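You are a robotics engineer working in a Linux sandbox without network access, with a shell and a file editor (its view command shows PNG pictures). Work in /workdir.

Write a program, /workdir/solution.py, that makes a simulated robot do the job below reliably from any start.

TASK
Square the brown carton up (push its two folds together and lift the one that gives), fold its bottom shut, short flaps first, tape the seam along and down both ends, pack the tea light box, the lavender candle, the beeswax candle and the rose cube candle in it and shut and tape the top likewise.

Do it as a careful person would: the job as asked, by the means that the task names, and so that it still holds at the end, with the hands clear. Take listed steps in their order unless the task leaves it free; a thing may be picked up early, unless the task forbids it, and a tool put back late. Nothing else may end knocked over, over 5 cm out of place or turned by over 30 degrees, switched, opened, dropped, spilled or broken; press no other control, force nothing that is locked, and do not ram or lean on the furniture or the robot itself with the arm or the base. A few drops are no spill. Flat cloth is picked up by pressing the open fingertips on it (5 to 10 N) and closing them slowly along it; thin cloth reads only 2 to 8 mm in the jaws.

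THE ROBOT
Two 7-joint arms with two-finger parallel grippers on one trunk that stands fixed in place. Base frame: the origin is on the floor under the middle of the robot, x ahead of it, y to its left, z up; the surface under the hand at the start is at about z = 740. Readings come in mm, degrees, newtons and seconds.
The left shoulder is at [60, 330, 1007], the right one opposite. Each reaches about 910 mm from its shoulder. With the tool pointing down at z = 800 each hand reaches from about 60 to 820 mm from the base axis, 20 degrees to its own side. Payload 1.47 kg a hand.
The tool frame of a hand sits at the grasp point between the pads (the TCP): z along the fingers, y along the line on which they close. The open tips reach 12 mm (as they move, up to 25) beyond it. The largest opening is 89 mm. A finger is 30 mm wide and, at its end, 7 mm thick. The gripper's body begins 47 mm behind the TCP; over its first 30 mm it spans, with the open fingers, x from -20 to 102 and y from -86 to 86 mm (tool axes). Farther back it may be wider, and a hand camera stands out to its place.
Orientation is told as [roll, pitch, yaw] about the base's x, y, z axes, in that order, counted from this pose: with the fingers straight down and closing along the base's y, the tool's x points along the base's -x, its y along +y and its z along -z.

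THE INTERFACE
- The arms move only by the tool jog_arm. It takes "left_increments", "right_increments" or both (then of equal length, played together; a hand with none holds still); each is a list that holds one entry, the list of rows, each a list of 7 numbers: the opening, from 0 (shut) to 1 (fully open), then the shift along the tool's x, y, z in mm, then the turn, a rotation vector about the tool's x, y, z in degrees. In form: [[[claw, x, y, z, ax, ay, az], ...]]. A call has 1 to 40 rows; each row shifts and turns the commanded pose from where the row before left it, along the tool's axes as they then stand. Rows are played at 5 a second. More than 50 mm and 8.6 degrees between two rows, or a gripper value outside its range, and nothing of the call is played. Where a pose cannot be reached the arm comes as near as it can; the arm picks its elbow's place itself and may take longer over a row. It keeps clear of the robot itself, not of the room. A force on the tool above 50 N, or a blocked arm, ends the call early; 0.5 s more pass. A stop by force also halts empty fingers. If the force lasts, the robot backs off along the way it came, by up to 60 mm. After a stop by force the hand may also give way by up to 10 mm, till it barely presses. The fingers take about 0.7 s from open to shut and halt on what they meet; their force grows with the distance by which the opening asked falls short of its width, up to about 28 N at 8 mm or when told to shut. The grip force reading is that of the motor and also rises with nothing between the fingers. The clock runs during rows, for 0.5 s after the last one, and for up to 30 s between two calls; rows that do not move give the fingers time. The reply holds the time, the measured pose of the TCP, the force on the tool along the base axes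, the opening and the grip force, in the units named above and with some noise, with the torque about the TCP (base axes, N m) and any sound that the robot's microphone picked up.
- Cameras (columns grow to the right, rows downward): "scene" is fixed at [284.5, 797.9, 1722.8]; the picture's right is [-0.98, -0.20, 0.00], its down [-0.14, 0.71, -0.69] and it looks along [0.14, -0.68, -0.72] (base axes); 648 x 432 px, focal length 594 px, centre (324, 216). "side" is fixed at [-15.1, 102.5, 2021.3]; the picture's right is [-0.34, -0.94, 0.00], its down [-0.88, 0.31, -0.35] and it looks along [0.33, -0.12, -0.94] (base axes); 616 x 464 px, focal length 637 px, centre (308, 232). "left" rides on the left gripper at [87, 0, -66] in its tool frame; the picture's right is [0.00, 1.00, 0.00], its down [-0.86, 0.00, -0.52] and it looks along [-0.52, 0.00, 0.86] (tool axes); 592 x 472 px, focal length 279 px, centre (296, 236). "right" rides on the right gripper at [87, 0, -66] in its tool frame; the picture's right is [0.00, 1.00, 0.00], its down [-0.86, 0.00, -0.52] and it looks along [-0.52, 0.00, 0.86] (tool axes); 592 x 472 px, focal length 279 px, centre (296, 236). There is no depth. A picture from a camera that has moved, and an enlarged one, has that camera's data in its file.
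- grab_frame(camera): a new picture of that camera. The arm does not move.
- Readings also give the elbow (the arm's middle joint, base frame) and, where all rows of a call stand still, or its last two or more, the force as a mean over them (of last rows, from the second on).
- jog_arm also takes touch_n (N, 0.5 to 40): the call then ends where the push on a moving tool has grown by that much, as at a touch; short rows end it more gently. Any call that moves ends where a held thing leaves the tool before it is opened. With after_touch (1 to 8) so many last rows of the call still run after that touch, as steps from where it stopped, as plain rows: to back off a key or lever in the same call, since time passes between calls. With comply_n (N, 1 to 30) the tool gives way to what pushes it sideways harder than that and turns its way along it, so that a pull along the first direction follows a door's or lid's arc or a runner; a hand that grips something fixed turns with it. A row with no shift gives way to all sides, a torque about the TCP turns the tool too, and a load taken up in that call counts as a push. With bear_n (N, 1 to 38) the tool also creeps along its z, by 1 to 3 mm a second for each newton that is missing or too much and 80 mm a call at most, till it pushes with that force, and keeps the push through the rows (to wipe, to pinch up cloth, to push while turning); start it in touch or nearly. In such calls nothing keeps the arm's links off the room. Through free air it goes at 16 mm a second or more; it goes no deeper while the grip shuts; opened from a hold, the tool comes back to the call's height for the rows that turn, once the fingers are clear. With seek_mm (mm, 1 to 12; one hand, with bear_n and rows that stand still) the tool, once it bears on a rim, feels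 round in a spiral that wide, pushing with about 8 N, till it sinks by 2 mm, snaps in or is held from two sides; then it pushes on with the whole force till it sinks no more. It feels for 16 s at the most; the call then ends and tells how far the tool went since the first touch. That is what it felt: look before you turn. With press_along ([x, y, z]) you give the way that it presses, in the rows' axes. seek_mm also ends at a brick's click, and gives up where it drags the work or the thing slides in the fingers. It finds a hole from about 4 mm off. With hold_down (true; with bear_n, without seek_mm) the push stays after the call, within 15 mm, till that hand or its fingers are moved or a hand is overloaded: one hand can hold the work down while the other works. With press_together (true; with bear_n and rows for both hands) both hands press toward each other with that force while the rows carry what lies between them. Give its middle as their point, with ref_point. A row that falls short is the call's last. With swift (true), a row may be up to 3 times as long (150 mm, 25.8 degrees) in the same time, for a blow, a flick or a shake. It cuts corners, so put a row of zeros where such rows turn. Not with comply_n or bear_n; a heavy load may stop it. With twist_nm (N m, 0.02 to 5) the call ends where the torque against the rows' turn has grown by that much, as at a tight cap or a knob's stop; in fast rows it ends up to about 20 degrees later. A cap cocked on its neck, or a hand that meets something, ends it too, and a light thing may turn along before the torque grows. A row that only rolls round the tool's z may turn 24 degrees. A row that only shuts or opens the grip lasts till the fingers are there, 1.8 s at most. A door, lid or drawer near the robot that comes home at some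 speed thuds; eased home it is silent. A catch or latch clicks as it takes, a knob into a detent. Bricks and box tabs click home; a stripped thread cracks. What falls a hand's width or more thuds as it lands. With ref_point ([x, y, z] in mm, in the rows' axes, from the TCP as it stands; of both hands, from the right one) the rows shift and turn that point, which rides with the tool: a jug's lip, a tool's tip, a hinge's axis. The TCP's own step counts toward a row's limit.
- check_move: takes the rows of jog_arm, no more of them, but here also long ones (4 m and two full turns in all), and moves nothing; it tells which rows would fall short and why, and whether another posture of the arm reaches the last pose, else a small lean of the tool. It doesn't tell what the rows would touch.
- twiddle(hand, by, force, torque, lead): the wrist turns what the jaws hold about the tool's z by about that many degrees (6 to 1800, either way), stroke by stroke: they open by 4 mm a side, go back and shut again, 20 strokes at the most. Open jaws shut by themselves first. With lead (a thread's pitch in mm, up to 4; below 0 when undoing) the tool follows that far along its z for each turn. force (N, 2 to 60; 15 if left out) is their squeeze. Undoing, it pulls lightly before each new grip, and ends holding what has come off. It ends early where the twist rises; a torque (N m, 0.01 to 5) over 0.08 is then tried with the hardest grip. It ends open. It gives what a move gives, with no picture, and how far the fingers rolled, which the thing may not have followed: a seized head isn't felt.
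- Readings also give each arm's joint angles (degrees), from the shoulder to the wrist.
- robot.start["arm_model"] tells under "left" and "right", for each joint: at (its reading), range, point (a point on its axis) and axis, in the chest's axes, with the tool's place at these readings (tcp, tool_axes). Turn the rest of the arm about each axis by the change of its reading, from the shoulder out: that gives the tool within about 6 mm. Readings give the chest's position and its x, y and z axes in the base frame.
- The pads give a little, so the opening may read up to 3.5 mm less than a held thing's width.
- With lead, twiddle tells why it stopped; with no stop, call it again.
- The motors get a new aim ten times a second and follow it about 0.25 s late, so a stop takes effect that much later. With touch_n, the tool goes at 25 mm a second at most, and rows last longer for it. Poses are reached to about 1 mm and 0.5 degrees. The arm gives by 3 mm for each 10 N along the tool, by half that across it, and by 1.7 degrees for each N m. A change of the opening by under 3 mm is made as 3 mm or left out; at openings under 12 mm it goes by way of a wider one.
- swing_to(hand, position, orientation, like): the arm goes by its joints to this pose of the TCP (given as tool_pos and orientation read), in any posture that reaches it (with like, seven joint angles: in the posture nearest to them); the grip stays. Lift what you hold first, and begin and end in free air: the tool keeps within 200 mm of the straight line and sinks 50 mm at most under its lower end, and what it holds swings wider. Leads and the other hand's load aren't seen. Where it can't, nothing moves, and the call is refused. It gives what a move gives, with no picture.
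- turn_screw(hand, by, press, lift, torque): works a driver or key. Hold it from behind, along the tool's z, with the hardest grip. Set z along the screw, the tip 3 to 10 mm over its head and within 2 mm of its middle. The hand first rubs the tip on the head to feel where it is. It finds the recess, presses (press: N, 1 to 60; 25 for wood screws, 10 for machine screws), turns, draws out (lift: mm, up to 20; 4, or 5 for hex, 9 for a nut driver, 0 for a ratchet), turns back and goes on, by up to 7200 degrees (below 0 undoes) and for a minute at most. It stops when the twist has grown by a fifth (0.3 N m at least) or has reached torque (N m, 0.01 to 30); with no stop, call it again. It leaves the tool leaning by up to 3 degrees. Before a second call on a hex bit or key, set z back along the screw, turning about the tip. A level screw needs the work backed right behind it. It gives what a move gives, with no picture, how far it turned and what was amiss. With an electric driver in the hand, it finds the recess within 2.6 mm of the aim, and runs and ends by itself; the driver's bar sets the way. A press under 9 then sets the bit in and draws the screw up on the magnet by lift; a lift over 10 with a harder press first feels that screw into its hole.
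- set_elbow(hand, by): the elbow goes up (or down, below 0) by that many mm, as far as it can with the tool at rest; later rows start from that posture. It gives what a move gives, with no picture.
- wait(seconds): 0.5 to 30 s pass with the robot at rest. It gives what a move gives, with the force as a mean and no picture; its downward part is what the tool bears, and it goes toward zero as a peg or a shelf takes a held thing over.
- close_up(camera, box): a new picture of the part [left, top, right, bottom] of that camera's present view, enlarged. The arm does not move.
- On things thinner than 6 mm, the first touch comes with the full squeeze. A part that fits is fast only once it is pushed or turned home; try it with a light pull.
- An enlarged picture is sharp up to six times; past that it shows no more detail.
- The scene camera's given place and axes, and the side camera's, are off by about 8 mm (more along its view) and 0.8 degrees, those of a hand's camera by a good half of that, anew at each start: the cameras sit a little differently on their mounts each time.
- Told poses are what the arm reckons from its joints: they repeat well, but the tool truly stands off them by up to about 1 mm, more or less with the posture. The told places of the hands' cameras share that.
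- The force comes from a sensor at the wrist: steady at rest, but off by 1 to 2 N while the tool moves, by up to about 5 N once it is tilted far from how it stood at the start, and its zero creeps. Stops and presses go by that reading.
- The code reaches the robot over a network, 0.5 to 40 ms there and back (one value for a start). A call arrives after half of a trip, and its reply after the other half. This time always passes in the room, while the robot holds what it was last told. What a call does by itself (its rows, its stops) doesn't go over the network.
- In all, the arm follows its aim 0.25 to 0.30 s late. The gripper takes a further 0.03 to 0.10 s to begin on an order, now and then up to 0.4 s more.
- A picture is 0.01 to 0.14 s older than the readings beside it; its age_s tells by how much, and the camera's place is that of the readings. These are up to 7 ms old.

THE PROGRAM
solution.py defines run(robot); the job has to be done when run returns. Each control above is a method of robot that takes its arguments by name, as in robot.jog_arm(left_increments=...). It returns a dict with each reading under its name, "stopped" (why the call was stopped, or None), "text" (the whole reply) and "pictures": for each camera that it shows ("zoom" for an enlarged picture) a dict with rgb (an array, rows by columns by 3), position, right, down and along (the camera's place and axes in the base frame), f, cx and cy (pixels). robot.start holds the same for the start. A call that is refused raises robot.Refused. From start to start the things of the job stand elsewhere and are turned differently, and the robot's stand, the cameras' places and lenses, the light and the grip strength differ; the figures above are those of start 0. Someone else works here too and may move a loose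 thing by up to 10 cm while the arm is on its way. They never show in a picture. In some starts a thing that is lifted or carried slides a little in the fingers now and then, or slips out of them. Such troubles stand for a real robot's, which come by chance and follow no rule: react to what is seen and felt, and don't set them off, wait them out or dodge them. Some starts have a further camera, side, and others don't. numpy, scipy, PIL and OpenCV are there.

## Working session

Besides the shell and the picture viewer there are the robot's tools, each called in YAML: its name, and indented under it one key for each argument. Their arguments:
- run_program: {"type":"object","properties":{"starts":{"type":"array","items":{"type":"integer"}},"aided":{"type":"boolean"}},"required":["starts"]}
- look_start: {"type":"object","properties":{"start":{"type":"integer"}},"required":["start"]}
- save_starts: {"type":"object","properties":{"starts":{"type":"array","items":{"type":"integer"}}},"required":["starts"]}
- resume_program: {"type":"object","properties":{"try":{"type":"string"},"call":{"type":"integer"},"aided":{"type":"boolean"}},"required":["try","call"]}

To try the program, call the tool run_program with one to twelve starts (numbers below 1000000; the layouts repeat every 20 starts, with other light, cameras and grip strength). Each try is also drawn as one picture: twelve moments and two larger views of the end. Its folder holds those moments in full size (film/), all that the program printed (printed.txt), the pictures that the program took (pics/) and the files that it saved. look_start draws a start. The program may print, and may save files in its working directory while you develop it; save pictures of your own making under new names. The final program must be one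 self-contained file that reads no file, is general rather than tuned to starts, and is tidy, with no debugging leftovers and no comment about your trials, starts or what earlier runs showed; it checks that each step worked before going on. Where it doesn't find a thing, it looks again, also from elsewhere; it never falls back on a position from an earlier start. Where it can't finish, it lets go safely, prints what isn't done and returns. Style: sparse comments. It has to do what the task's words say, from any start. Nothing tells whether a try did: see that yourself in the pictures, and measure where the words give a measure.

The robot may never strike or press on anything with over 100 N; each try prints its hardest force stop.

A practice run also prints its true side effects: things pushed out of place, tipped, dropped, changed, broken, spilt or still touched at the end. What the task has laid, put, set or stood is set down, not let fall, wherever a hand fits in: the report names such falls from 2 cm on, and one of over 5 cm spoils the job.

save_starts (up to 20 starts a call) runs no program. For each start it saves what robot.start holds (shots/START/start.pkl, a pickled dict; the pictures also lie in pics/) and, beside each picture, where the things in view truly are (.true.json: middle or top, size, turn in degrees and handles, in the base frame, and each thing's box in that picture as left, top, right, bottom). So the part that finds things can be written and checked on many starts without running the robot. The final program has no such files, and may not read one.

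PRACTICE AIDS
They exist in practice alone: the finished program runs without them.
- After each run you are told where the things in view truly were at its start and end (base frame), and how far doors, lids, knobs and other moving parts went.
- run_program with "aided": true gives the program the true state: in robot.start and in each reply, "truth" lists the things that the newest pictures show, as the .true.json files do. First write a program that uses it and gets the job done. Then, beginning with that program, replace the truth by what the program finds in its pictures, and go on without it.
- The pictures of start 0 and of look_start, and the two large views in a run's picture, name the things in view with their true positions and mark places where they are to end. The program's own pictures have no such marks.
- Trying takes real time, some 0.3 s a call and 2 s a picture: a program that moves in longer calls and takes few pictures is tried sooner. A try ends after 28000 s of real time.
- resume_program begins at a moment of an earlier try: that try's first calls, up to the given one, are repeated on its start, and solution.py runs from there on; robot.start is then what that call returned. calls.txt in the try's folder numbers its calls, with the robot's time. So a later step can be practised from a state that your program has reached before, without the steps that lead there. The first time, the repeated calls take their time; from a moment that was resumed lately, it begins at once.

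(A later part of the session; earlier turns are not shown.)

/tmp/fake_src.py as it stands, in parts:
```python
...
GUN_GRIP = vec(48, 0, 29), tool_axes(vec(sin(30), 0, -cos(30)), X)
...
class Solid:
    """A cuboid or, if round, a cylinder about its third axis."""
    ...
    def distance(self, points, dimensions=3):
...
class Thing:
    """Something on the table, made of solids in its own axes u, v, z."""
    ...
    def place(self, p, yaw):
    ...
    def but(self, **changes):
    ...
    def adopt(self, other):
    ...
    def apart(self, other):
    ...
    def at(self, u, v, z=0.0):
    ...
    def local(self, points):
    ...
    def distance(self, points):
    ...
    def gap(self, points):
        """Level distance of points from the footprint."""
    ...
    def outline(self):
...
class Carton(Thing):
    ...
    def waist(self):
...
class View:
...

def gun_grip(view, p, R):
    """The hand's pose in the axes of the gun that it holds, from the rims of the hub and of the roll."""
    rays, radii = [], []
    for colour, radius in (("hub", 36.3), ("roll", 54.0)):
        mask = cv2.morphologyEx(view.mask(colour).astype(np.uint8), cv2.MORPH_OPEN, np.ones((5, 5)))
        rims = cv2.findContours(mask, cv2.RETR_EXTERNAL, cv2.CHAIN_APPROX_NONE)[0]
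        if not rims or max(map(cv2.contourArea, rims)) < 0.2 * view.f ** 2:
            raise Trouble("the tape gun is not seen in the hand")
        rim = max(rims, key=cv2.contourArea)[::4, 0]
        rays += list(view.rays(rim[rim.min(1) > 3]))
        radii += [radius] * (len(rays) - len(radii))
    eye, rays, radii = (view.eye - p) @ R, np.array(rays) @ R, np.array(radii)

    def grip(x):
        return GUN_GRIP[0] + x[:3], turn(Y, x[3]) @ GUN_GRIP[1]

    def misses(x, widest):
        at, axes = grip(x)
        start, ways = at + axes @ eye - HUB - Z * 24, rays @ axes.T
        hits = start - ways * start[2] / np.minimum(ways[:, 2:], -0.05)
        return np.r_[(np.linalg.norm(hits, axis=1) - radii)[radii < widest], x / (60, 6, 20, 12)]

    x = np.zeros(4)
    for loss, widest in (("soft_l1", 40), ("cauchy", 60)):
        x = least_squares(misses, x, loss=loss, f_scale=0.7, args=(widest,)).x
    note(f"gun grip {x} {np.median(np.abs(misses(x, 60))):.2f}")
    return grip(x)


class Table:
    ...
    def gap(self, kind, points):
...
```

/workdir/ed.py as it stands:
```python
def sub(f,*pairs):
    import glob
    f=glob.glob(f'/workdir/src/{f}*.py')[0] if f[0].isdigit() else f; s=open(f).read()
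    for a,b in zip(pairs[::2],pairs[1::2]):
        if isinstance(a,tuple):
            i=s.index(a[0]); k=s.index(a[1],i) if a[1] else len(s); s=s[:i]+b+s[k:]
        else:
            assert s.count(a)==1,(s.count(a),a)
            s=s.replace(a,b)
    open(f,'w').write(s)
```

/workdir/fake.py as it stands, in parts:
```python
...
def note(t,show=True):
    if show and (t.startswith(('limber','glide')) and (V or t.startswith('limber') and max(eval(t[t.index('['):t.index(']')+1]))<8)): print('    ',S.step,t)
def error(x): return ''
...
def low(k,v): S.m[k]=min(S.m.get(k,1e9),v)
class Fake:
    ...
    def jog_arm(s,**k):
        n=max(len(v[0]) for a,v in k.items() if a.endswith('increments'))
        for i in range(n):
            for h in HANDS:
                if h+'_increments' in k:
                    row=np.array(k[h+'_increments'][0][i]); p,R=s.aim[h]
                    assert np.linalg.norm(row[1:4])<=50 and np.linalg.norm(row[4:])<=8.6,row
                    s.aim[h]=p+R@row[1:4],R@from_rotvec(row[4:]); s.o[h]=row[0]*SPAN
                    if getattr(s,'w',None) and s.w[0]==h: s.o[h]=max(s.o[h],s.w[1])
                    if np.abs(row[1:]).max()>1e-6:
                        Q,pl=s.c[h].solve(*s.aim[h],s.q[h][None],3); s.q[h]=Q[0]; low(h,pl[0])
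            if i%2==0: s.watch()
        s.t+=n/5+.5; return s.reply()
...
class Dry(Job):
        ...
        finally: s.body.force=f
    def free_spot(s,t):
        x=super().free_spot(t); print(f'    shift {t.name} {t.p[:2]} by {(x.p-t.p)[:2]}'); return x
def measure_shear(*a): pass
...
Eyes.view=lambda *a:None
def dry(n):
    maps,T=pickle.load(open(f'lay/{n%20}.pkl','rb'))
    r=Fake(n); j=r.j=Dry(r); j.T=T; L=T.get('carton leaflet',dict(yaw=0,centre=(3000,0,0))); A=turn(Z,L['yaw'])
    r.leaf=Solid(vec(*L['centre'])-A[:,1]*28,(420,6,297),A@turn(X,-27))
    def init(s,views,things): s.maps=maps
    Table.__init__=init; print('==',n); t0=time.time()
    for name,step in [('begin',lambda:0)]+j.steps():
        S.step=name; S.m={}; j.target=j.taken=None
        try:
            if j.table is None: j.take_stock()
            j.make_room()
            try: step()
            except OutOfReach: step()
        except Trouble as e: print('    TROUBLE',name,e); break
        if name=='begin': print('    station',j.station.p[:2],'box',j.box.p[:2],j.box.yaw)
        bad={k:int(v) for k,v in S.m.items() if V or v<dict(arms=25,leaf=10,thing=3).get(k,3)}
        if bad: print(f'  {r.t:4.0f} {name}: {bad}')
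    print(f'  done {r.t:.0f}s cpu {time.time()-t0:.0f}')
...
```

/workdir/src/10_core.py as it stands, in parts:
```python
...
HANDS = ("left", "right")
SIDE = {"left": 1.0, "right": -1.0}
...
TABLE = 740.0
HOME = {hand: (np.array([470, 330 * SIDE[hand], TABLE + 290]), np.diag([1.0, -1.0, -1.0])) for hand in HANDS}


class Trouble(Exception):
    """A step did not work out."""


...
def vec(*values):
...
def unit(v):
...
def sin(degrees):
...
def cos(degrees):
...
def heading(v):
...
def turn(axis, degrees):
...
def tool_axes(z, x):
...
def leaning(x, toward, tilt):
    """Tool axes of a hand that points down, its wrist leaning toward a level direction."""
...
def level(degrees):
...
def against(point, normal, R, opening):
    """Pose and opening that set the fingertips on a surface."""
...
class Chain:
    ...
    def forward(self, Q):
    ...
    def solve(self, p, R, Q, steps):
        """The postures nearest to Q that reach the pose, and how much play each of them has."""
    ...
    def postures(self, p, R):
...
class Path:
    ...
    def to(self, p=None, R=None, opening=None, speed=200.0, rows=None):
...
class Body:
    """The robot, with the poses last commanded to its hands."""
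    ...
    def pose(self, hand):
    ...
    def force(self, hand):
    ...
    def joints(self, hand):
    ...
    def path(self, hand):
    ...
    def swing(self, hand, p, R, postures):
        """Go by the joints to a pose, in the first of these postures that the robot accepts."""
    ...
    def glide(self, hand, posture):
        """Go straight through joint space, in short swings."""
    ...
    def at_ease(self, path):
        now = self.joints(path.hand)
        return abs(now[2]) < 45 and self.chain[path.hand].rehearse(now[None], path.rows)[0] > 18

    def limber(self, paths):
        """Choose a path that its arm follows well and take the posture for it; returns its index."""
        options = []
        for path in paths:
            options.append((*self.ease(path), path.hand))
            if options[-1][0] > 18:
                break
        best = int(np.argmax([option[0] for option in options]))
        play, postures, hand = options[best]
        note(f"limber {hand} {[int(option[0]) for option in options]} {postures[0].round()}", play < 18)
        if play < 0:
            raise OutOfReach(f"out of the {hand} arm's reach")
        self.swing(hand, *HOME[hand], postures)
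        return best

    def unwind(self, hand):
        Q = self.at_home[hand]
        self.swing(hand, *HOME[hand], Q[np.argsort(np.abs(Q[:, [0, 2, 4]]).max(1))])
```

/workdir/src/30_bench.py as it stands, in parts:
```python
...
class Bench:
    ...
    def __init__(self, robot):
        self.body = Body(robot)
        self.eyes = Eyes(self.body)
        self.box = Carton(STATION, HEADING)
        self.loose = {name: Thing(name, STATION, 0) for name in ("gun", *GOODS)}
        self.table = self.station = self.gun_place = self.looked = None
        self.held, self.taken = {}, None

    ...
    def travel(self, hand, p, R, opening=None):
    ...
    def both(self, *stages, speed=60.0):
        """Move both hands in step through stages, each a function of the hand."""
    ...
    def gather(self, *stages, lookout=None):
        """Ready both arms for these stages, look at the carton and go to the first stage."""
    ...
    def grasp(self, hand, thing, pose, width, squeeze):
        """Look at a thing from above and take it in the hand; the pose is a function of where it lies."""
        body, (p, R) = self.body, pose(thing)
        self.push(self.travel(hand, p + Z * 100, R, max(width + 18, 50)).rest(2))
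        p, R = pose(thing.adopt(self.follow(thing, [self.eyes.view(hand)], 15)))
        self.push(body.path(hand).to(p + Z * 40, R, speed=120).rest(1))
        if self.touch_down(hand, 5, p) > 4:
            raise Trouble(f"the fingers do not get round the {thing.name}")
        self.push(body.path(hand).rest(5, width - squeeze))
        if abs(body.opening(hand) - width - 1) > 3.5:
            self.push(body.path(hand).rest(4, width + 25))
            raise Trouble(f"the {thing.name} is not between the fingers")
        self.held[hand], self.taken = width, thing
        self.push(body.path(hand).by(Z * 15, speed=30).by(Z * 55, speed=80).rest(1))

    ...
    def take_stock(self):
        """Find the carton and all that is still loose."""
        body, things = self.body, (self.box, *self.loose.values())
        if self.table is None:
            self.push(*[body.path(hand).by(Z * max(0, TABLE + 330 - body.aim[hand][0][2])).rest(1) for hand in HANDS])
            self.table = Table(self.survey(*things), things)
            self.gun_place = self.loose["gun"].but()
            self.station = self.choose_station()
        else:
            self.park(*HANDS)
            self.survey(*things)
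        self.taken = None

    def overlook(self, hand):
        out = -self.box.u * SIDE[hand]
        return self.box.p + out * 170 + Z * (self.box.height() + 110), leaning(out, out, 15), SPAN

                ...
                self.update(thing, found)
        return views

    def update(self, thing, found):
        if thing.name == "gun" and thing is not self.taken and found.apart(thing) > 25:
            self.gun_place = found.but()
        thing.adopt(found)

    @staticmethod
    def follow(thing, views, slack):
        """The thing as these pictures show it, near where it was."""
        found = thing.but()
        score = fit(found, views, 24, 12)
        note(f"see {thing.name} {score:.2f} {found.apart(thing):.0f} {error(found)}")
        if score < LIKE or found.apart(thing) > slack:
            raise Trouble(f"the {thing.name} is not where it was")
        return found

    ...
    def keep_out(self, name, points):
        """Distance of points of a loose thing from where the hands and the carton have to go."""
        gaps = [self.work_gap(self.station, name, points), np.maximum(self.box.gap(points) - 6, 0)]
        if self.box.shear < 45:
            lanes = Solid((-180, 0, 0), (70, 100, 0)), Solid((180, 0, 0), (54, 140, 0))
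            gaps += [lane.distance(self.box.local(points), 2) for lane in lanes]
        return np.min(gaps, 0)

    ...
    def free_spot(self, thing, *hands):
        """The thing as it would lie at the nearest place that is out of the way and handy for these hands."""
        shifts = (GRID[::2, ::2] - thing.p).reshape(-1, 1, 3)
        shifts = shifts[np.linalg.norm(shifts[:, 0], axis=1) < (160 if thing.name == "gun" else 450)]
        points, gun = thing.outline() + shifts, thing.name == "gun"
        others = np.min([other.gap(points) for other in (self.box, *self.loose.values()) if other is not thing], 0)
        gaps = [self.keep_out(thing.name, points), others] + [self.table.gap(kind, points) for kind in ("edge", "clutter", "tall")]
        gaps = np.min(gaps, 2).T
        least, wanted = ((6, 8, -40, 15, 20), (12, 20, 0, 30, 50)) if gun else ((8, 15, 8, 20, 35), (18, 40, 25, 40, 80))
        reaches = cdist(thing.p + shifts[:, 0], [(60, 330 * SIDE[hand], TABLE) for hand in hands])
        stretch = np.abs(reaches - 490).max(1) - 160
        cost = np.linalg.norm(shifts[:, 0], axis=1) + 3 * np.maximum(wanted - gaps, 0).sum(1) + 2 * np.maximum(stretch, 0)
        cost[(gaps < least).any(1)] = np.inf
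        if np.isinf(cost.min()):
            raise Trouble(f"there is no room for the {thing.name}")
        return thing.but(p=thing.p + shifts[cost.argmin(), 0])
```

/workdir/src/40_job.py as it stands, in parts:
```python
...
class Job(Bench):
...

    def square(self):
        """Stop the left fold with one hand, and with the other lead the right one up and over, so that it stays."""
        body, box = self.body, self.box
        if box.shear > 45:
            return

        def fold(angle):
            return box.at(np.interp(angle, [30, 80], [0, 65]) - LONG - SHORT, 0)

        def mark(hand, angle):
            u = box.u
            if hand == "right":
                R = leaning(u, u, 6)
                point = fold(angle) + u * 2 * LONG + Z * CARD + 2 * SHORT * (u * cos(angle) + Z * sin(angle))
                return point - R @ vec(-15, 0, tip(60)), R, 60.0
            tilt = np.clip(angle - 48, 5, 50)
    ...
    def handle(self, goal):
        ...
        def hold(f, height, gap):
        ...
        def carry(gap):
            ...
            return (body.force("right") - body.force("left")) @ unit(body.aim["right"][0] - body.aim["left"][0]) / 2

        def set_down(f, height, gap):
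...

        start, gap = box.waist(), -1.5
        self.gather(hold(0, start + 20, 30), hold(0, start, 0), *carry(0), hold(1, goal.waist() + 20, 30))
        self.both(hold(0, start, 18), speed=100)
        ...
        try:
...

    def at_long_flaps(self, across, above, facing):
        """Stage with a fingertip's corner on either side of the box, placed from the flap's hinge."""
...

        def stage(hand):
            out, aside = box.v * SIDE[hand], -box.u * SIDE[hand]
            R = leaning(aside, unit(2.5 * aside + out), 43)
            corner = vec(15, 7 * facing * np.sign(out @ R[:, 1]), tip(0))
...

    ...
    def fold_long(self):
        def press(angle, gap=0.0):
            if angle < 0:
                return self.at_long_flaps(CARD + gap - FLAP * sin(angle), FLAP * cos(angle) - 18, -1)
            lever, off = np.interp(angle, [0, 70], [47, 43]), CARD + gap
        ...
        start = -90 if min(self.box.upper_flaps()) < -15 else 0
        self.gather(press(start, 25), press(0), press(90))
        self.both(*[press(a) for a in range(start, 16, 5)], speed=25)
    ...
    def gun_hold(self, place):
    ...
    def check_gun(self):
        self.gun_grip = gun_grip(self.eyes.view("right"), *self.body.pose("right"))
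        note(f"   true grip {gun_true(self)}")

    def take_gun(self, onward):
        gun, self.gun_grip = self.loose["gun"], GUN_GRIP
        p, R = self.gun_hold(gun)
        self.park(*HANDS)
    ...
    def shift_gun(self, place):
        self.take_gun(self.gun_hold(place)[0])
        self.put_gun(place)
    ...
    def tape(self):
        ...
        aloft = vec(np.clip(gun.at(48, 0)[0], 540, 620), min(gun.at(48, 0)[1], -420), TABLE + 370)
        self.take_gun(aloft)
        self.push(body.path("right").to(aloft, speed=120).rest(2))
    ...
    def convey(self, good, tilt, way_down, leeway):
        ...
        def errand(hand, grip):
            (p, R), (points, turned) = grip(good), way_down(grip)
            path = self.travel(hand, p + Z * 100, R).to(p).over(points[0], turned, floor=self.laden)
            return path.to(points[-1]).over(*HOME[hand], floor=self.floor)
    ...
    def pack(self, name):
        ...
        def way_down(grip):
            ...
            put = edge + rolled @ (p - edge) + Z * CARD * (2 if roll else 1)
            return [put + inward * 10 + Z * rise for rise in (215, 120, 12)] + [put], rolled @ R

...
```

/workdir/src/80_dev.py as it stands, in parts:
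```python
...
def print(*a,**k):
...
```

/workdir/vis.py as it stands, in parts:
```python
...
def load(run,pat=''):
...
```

```bash
cd /workdir && sed -i 's/def free_spot(s,t):/def free_spot(s,t,*h):/; s/super().free_spot(t);/super().free_spot(t,*h);/' fake.py; cat > dry.sh <<'E'
export OMP_NUM_THREADS=1; cd /workdir; (python3 fake.py $1 > /tmp/a 2>&1 & python3 fake.py $2 > /tmp/b 2>&1; wait; cat /tmp/a /tmp/b | sed 's/  */ /g;s/\[ /[/g;s/\.\([] ]\)/\1/g;s/ the / /g' | cut -c1-130 | tr '\n' ';' | sed 's/==/\n==/g')
E
sh dry.sh "0 1 2 3 4" "5 6 7 8 9"
```

```text
== 0; shift gun [339 -368] by [51 -2]; begin limber right [-16] [85 -44 -63 118 -38 87 33]; TROUBLE begin out of right arm's reach; done 26s cpu 1;
== 1; shift gun [332 -481] by [18 -49]; begin limber right [1] [80 -38 -62 118 -33 83 29]; shift rose [517 -103] by [113 133]; shift beeswax [540 35] by [0 55]; station [460 -160] box [370 -243] -72.0; 112 begin: {'right': 1}; 542 turn it upright: {'leaf': 5}; 650 pack rose: {'arms': 12}; 688 pack lavender: {'arms': 12}; fold top's long flaps limber right [-6] [-92 -53 63 117 46 94 -39]; fold top's long flaps limber right [-6] [-92 -53 63 117 46 94 -39]; TROUBLE fold top's long flaps out of right arm's reach; done 764s cpu 10;
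== 2; shift gun [439 -423] by [11 -47]; station [480 -130] box [482 -185] -75.0; fold top's long flaps limber right [0] [-91 -51 63 117 44 92 -38]; fold top's long flaps limber right [0] [-91 -51 63 117 44 92 -38]; TROUBLE fold top's long flaps out of right arm's reach; done 704s cpu 9;
== 3; shift tea [454 71] by [-4 49]; shift rose [561 22] by [-201 48]; station [460 -120] box [407 -184] -125.0; square carton up limber right [-13] [-71 -30 58 119 25 79 -22]; square carton up limber right [-13] [-71 -30 58 119 25 79 -22]; TROUBLE square carton up out of right arm's reach; done 81s cpu 2;
== 4; shift lavender [429 107] by [-19 23]; station [490 -120] box [476 -124] -95.0; fold top's long flaps limber right [1] [-55 -21 48 120 16 75 -14]; 736 fold top's long flaps: {'right': -50}; done 891s cpu 9;
== 5; shift tea [487 -12] by [-27 52]; shift beeswax [594 -8] by [56 58]; station [500 -160] box [512 -255] -94.0; 496 turn it upright: {'left': -50}; 645 pack lavender: {'arms': 23}; 682 pack beeswax: {'arms': 22}; 717 fold top's short flaps: {'arms': 22}; done 923s cpu 10;
== 6; shift rose [506 -78] by [134 168]; shift lavender [270 39] by [10 41]; station [460 -150] box [336 -179] -85.0; 169 square carton up: {'left': -7}; tape bottom limber right [-4] [78 -36 -61 119 -32 82 27]; tape bottom limber right [-4] [78 -36 -61 119 -32 82 27]; TROUBLE tape bottom out of right arm's reach; done 312s cpu 5;
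== 7; station [490 -120] box [514 -183] -94.0; pack tea limber left [-8, -9, -50, -50] [1 -13 -1 121 -0 73 0]; shift tea [626 74] by [14 6]; pack tea limber left [-8, -9, -50, -50] [0 -13 -0 121 -0 73 0]; shift tea [640 80] by [0 0]; TROUBLE pack tea out of left arm's reach; done 542s cpu 7;
== 8; shift tea [599 -99] by [61 179]; shift rose [458 12] by [-18 58]; station [470 -140] box [420 -200] -90.0; fold top's long flaps limber right [-4] [-92 -53 63 117 46 94 -39]; fold top's long flaps limber right [-4] [-92 -53 63 117 46 94 -39]; TROUBLE fold top's long flaps out of right arm's reach; done 724s cpu 9;
== 9; shift tea [446 109] by [-6 21]; shift lavender [632 -34] by [-12 164]; station [490 -120] box [499 -131] -82.0; 157 square carton up: {'thing': -1}; fold top's long flaps limber right [1] [-55 -21 48 120 16 75 -14]; 766 fold top's long flaps: {'right': -50}; done 922s cpu 9;
```

```bash
cd /workdir && python3 - <<'E'
from ed import sub
sub('fake.py',"def dry(n):","""def terms(c,q):
    p,R,P,A=c.forward(q[None]); J=np.concatenate([np.cross(A,p[:,None]-P)/300,A],2)[0]; P=P[0]
    t=np.r_[q-c.low,c.high-q,(np.linalg.norm(P[5]-P[1])-222)/2,(P[3,2]-P[1,2]+30)/4,(P[5,2]-TABLE-100)/2,200*np.sqrt(np.linalg.eigvalsh(J.T@J)[0]+1e-4)-20]
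    return ([f'J{i}lo' for i in range(1,8)]+[f'J{i}hi' for i in range(1,8)]+['near','elbow','wrist','sing'])[t.argmin()],int(t.min())
_ease=Body.ease
def ease(s,path):
    pl,Q=_ease(s,path)
    if V and pl<8:
        c=s.chain[path.hand]; q=Q[:1]; w=(99,)
        for i,(p,R,_) in enumerate(path.rows):
            q2,x=c.solve(p,R,q,3); x=min(x[0],60-2*np.abs(q2-q).max()); q=q2
            if x<w[0]: w=(int(x),i,len(path.rows),p,R[:,2]*10,q[0],terms(c,q[0]))
        print('      worst',*w)
    return pl,Q
Body.ease=ease
def dry(n):""")
E
export OMP_NUM_THREADS=1; for n in 0 3 7; do python3 fake.py $n | grep -A1 worst | head -5| sed 's/  */ /g;s/\[ /[/g;s/\.\([] ]\)/\1/g'; done; python3 - <<'E'
from vis import *
st=pickle.load(open('shots/0/start.pkl','rb'))
class R: start=st
b=Body(R); c=b.chain['right']; print(c.low,c.high); Q=b.at_home['right']; print(len(Q)); print(Q[np.argsort(Q[:,4])][::8].round())
g=Thing('gun',(339,-368),9)
for tilt in (30,20,10):
  for h in (0,50,100):
    p=g.at(48,0,29+h); R=g.axes@tool_axes(vec(sin(tilt),0,-cos(tilt)),X)
    seeds=np.random.default_rng(0).uniform(c.low,c.high,(600,7)); Q,pl=c.solve(p,R,seeds,40); ok=np.abs(Q[:,2])<95; pl[~ok]=-50; print(tilt,h,int(pl.max()),Q[pl.argmax()].round())
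E
```

```text
 worst -16 6 25 [387 -361 869] [5 1 -9] [43 -73 -73 170 -86 50 32] ('near', -16)
 begin limber right [-16] [85 -44 -63 118 -38 87 33]
 worst -13 22 47 [305 -329 767] [1 1 -10] [-67 -72 85 169 87 76 67] ('near', -13)
 square the carton up limber right [-13] [-71 -30 58 119 25 79 -22]
 worst -13 22 47 [305 -329 767] [1 1 -10] [-67 -72 85 169 87 76 67] ('near', -13)
 square the carton up limber right [-13] [-71 -30 58 119 25 79 -22]
 worst -8 36 60 [482 -84 1007] [0 5 -9] [54 53 -3 32 -19 115 64] ('sing', -8)
 worst -9 45 69 [482 -84 1007] [0 5 -9] [51 53 6 31 -26 116 66] ('sing', -9)
 worst -50 11 57 [624 77 944] [1 -2 -10] [39 67 10 25 -21 98 99] ('sing', -16)
 worst -50 27 64 [628 71 972] [-1 2 -10] [28 66 19 25 -6 99 -86] ('sing', -16)
 pack the tea limber left [-8, -9, -50, -50] [1 -13 -1 121 -0 73 0]
[-175. -116. -175.   25. -175.  -95. -175.] [175. 118. 175. 181. 175. 178. 175.]
153
[[  46.   30.  -70.   87. -152.  -83.  155.]
 [  85.  -43.  -63.  118.  -38.   86.   33.]
 [  68.  -27.  -56.  119.  -23.   78.   20.]
 [  62.  -24.  -52.  120.  -19.   76.   17.]
 [  52.  -20.  -45.  120.  -14.   75.   12.]
 [  35.  -16.  -31.  120.   -8.   73.    7.]
 [  27.  -15.  -24.  120.   -6.   73.    6.]
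 [  21.  -14.  -19.  120.   -5.   73.    4.]
 [  13.  -14.  -12.  120.   -3.   73.    3.]
 [   7.  -13.   -6.  120.   -1.   73.    1.]
 [  -4.  -13.    4.  120.    1.   73.   -1.]
 [ -12.  -14.   11.  120.    3.   73.   -2.]
 [ -20.  -14.   18.  120.    5.   73.   -4.]
 [ -30.  -15.   27.  120.    7.   73.   -6.]
 [ -44.  -18.   39.  120.   11.   74.  -10.]
 [ -47.  -18.   41.  120.   13.   74.  -11.]
 [ -55.  -21.   48.  120.   16.   75.  -14.]
 [ -62.  -24.   53.  120.   20.   76.  -17.]
 [ -72.  -30.   59.  119.   26.   79.  -23.]
 [ -92.  -53.   63.  117.   46.   94.  -39.]]
30 0 20 [-104.   23.   77.  156. -149.    6.  106.]
30 50 1 [ 47. -14. -55. 152. 167.  -7. 173.]
30 100 14 [  56.  -32.  -47.  157.  121.  -26. -132.]
20 0 17 [  99.  -82.  -90.  157.   75.  -75. -110.]
20 50 24 [  88.  -39.  -76.  154.  105.  -39. -118.]
20 100 33 [  79.  -36.  -65.  147.  123.  -41. -135.]
10 0 34 [ 57.  49. -83. 147. -98. -53.  83.]
10 50 39 [ 101.  -37.  -88.  142.  121.  -45. -134.]
10 100 36 [-110.  -42.   79.  139. -121.  -59.  102.]
```

```bash
cd /workdir && python3 - <<'E'
from ed import sub
sub('10','''HOME = {hand: (np.array([470, 330 * SIDE[hand], TABLE + 290]), np.diag([1.0, -1.0, -1.0])) for hand in HANDS}
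''','''HOME = {hand: (np.array([470, 330 * side, TABLE + 290]), np.array([[0, side, 0], [side, 0, 0], [0, 0, -1]]))
        for hand, side in SIDE.items()}
''','''        self.swing(hand, *HOME[hand], postures)
        return best
''','''        self.settle(hand, postures)
        return best

    def settle(self, hand, postures):
        if postures[0][5] * self.joints(hand)[5] < 0:
            self.glide(hand, postures[0])
        self.swing(hand, *HOME[hand], postures)
''','self.swing(hand, *HOME[hand], Q[np.argsort','self.settle(hand, Q[np.argsort','return abs(now[2]) < 45 and','return abs(now[2]) < 45 and now[5] > 0 and')
sub('30','''        if self.box.shear < 45:
            lanes''','''        if name == "gun":
            gaps.append(np.maximum(np.linalg.norm(points[..., :2] - (60, -330), axis=-1) - 285, 0))
        if self.box.shear < 45:
            lanes''')
sub('25','def gun_grip(view, p, R):','def gun_grip(view, p, R, guess):','return GUN_GRIP[0] + x[:3], turn(Y, x[3]) @ GUN_GRIP[1]','return guess[0] + x[:3], turn(Y, x[3]) @ guess[1]',
 'note(f"gun grip {x} {','note(f"gun grip {grip(x)[0]} {heading((-grip(x)[1][2, 2], grip(x)[1][0, 2])):.1f} {')
sub('40','*self.body.pose("right"))\n        note(f"   true','*self.body.pose("right"), self.gun_grip)\n        note(f"   true','def take_gun(self, onward):','def take_gun(self, grip, onward):','self.loose["gun"], GUN_GRIP\n','self.loose["gun"], grip\n',
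'self.take_gun(self.gun_hold(place)[0])','self.take_gun((GUN_GRIP[0], leaning(X, -X, 12)), place.at(*GUN_GRIP[0]))','self.take_gun(aloft)','self.take_gun(GUN_GRIP, aloft)',
'*carry(0), hold(1, goal.waist() + 20, 30))','*carry(0), hold(1, goal.waist(), -3),\n                    hold(1, goal.waist() + 20, 30))')
sub('fake.py',"max(eval(t[t.index('['):t.index(']')+1]))<8)","(max(eval(t[t.index('['):t.index(']')+1]))<8 or float(t[:-1].split()[-2])<0))")
E
sh dry.sh "0 1 2 3 4" "5 6 7 8 9"
```

```text
== 0; shift gun [339 -368] by [71 -22]; shift rose [551 45] by [19 145]; shift lavender [266 120] by [4 30]; shift beeswax [494 144] by [-4 26]; station [460 -60] box [333 -104] -71.0; square carton up limber left [1] [-67 -27 56 119 22 77 70]; TROUBLE square carton up fell short; done 195s cpu 4;
== 1; shift gun [332 -481] by [18 -49]; shift rose [517 -103] by [113 133]; shift beeswax [540 35] by [0 55]; station [460 -160] box [370 -243] -72.0; 529 turn it upright: {'leaf': 5}; fold top's long flaps limber right [8] [-45 29 69 87 153 -83 -66]; done 1002s cpu 10;
== 2; shift gun [439 -423] by [11 -47]; station [480 -130] box [482 -185] -75.0; fold top's long flaps limber right [7] [-45 29 69 87 153 -82 -66]; 741 fold top's long flaps: {'right': 2}; done 941s cpu 9;
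== 3; shift gun [353 -408] by [47 -22]; shift tea [454 71] by [-4 49]; shift rose [561 22] by [-201 48]; station [460 -120] box [407 -184] -125.0; square carton up limber right [-13] [-90 -51 63 117 44 92 53]; square carton up limber right [-13] [-90 -51 63 117 44 92 53]; TROUBLE square carton up out of right arm's reach; done 114s cpu 2;
== 4; shift lavender [429 107] by [-19 23]; station [490 -120] box [476 -124] -95.0; 394 tape bottom: {'arms': 15}; fold top's long flaps limber right [0] [-59 -22 50 120 18 76 75]; 717 fold top's long flaps: {'right': -50}; done 874s cpu 8;
== 5; shift tea [487 -12] by [-27 52]; shift beeswax [594 -8] by [56 58]; station [500 -160] box [512 -255] -94.0; 478 turn it upright: {'right': 2}; done 905s cpu 9;
== 6; shift gun [311 -492] by [49 -18]; shift rose [506 -78] by [134 168]; shift lavender [270 39] by [10 41]; station [460 -150] box [336 -179] -85.0; 200 square carton up: {'left': -50}; fold top's long flaps limber right [8] [-46 29 69 87 153 -82 -66]; done 1014s cpu 11;
== 7; station [490 -120] box [514 -183] -94.0; 373 tape bottom: {'arms': 15}; pack tea limber left [-8, -9, -50, -50] [3 -13 -2 121 -1 73 91]; shift tea [626 74] by [14 6]; pack tea limber left [-8, -9, -50, -50] [5 -13 -4 121 -1 73 91]; shift tea [640 80] by [0 0]; TROUBLE pack tea out of left arm's reach; done 531s cpu 7;
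== 8; shift tea [599 -99] by [61 179]; shift rose [458 12] by [-18 58]; station [470 -140] box [420 -200] -90.0; fold top's long flaps limber right [9] [-45 29 69 87 153 -82 -66]; done 940s cpu 9;
== 9; shift tea [446 109] by [-6 21]; shift lavender [632 -34] by [-12 164]; station [490 -120] box [499 -131] -82.0; 165 square carton up: {'thing': -1, 'left': 2}; 436 tape bottom: {'arms': 15}; 495 turn it upright: {'right': -50}; fold top's long flaps limber right [1] [-59 -22 50 120 18 76 75]; 751 fold top's long flaps: {'right': -50}; 902 tape top: {'right': -2}; done 904s cpu 9;
```

```bash
cd /workdir && python3 - <<'E'
from ed import sub
sub('10',('HOME = {','\n\nclass Trouble'),'''HOME = {hand: (np.array([470, 330 * SIDE[hand], TABLE + 290]), np.diag([1.0, -1.0, -1.0])) for hand in HANDS}
''',('        self.settle(hand, postures)','    def unwind'),'''        self.swing(hand, *HOME[hand], postures)
        return best

''','self.settle(hand, Q[np.argsort','self.swing(hand, *HOME[hand], Q[np.argsort',' and now[5] > 0 and',' and')
sub('30','self.table = self.station = self.gun_place','self.table = self.station = self.bed = self.gun_place',
'''        self.taken = None

''','''        self.taken = None
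        if self.box.shear < 45:
            self.bed = self.choose_bed()

''',
'''    @staticmethod
    def work_gap''','''    def choose_bed(self):
        """Where to square the carton: where it lies, unless the hands have no room or reach there."""
        def cost(bed):
            left, right = (np.linalg.norm([bed.at(u, 0) - (60, 330 * side, TABLE) for u in us], axis=1)
                           for us, side in (((-313, -130), 1), ((200, 0), -1)))
            tips, rim = np.array([bed.at(-175, 0), bed.at(185, 35), bed.at(185, -35)]), bed.outline()
            short = [240 - left[0], 278 - right[0], left[1] - 640, right[1] - 640, 20 - self.table.gap("edge", tips).min(),
                     25 - self.table.gap("clutter", tips).min(), 70 - self.table.gap("tall", tips).min()]
            if bed.apart(self.box):
                short += [8, 10 - self.table.gap("clutter", rim).min()]
            gun = self.loose["gun"]
            crowd = sum(12 for thing in self.loose.values() if self.bed_gap(bed, thing.outline()).min() == 0)
            return 8 * np.maximum(short, 0).sum() + crowd + 6 * (self.bed_gap(bed, gun.outline()) == 0).sum() + bed.apart(self.box) / 2

        return min((self.box.but(p=self.box.p + (x, y, 0), yaw=self.box.yaw + spin)
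                    for x in range(-80, 81, 20) for y in range(-80, 81, 20) for spin in (-16, -8, 0, 8, 16)), key=cost)

    @staticmethod
    def bed_gap(bed, points):
        lanes = Solid((-180, 0, 0), (70, 100, 0)), Solid((180, 0, 0), (54, 140, 0)), Solid((0, 0, 0), (332, 244, 0))
        return np.min([lane.distance(bed.local(points), 2) for lane in lanes], 0)

    @staticmethod
    def work_gap''',
('            lanes = Solid((-180, 0, 0), (70, 100, 0)), Solid((180, 0, 0), (54, 140, 0))\n','        return np.min(gaps, 0)'),'''            gaps.append(self.bed_gap(self.bed, points))
''','cost[(gaps < least).any(1)] = np.inf','cost[(gaps < least).any(1) | (reaches.max(1) > 770 - 85 * len(hands))] = np.inf')
sub('40','''        if box.shear > 45:
            return
''','''        if box.shear > 45:
            return
        if box.apart(self.bed) > 15:
            self.slide_flat(self.bed)
''','''    def square(self):''','''    def slide_flat(self, goal):
        """Slide the flat carton along under the fingertips of both hands."""
        box = self.box

        def press(f, height):
            def stage(hand):
                out = -level(box.yaw + f * (goal.yaw - box.yaw)) * SIDE[hand]
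                return against(box.p + f * (goal.p - box.p) + out * 80 + Z * height, Z, leaning(out, out, 8), 60.0)
            return stage

        self.gather(press(0, 25), press(1, 10))
        height = 13
        while sum(self.body.force(hand)[2] for hand in HANDS) < 14 and height > 4:
            height -= 1.5
            self.both(press(0, height), speed=15)
        note(f"slide {height} {self.body.force('left')} {self.body.force('right')}")
        self.both(*[press(f, height) for f in (0.25, 0.5, 0.75, 1)], speed=25)
        self.both(press(1, 30), speed=25)
        self.bed = box.adopt(goal).but()

    def square(self):''',
'def at_long_flaps(self, across, above, facing):','def at_long_flaps(self, across, above, facing, splay=0.4):','unit(2.5 * aside + out)','unit(aside + splay * out)',
'FLAP * cos(angle) - 18, -1)','FLAP * cos(angle) - 18, -1, 0.4 + 0.3 * sin(angle))','self.gather(press(start, 25), press(0)','self.gather(press(start, 25 + start / 7), press(0)',
'for rise in (215, 120, 12)','for rise in (190, 120, 12)','self.travel(hand, p + Z * 100, R).to(p).over','self.travel(hand, p + Z * 90, R).to(p).over')
sub('30','self.travel(hand, p + Z * 100, R,','self.travel(hand, p + Z * 90, R,')
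sub('fake.py',"s.q[h]=Q[0]; low(h,pl[0])","""dq=np.abs(Q[0]-s.q[h]).max(); s.q[h]=Q[0]; low(h,pl[0])
                        if V and pl[0]<0: print('       bad',h,int(pl[0]),s.aim[h][0],Q[0],terms(s.c[h],Q[0]),int(dq),[f.name for f in __import__('traceback').extract_stack()][-7:-4])""","'box',j.box.p[:2],j.box.yaw)","'box',j.box.p[:2],j.box.yaw,*((j.bed.p-j.box.p,j.bed.yaw) if j.bed.apart(j.box) else ()))")
E
sh dry.sh "0 1 2 3 4" "5 6 7 8 9"
```

```text
== 0; shift gun [339 -368] by [71 -22]; shift rose [551 45] by [19 145]; shift lavender [266 120] by [4 50]; shift beeswax [494 144] by [-4 26]; station [460 -60] box [333 -104] -71.0 [0 20 0] -87.0; 257 square carton up: {'thing': 0, 'left': -3}; done 1063s cpu 14;
== 1; shift gun [332 -481] by [18 -39]; shift rose [517 -103] by [113 133]; shift beeswax [540 35] by [0 55]; station [460 -160] box [370 -243] -72.0 [-20 40 0] -72.0; 228 square carton up: {'left': -12}; 574 turn it upright: {'leaf': 5}; 682 pack rose: {'arms': 20}; 719 pack lavender: {'arms': 20}; 833 fold top's long flaps: {'right': -50}; 981 tape top: {'right': 0}; done 1012s cpu 13;
== 2; station [480 -130] box [482 -185] -75.0 [0 40 0] -75.0; done 857s cpu 11;
== 3; shift gun [353 -408] by [47 -22]; shift tea [454 71] by [6 49]; shift rose [561 22] by [-201 58]; station [460 -120] box [407 -184] -125.0 [40 60 0] -117.0; square carton up limber right [-8] [-92 -53 63 117 46 94 -39]; square carton up limber right [-8] [-92 -53 63 117 46 94 -39]; TROUBLE square carton up out of right arm's reach; done 108s cpu 4;
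== 4; shift lavender [429 107] by [-19 23]; station [490 -120] box [476 -124] -95.0; done 879s cpu 11;
== 5; shift tea [487 -12] by [-27 52]; shift beeswax [594 -8] by [56 58]; station [500 -160] box [512 -255] -94.0; 496 turn it upright: {'left': -50}; 643 pack lavender: {'arms': 23}; done 902s cpu 11;
== 6; shift gun [311 -492] by [49 -18]; shift rose [506 -78] by [134 168]; shift lavender [270 39] by [10 41]; station [460 -150] box [336 -179] -85.0; 197 square carton up: {'left': -7}; done 986s cpu 13;
== 7; station [490 -120] box [514 -183] -94.0; pack tea limber left [0, 0, -50, -50] [1 -13 -0 121 -0 73 0]; 524 pack tea: {'arms': -21, 'left': 0}; pack rose limber left [-50, -50, -50, -50, -50, -50, -50, -50] [1 -13 -0 121 -0 73 0]; shift rose [744 -42] by [-344 102]; pack rose limber left [-50, -50, -50, -50] [1 -13 -0 121 -0 73 0]; pack rose limber left [-50, -50, -50, -50, -50, -50, -50, -50] [1 -13 -0 121 -0 73 0]; shift rose [744 -42] by [-344 102]; pack rose limber left [-50, -50, -50, -50] [1 -13 -0 121 -0 73 0]; TROUBLE pack rose out of left arm's reach; done 527s cpu 9;
== 8; shift tea [599 -99] by [61 179]; shift rose [458 12] by [-18 58]; station [470 -140] box [420 -200] -90.0; done 906s cpu 11;
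== 9; shift tea [446 109] by [-6 21]; shift lavender [632 -34] by [-12 164]; station [490 -120] box [499 -131] -82.0; 157 square carton up: {'thing': -1}; done 909s cpu 11;
```

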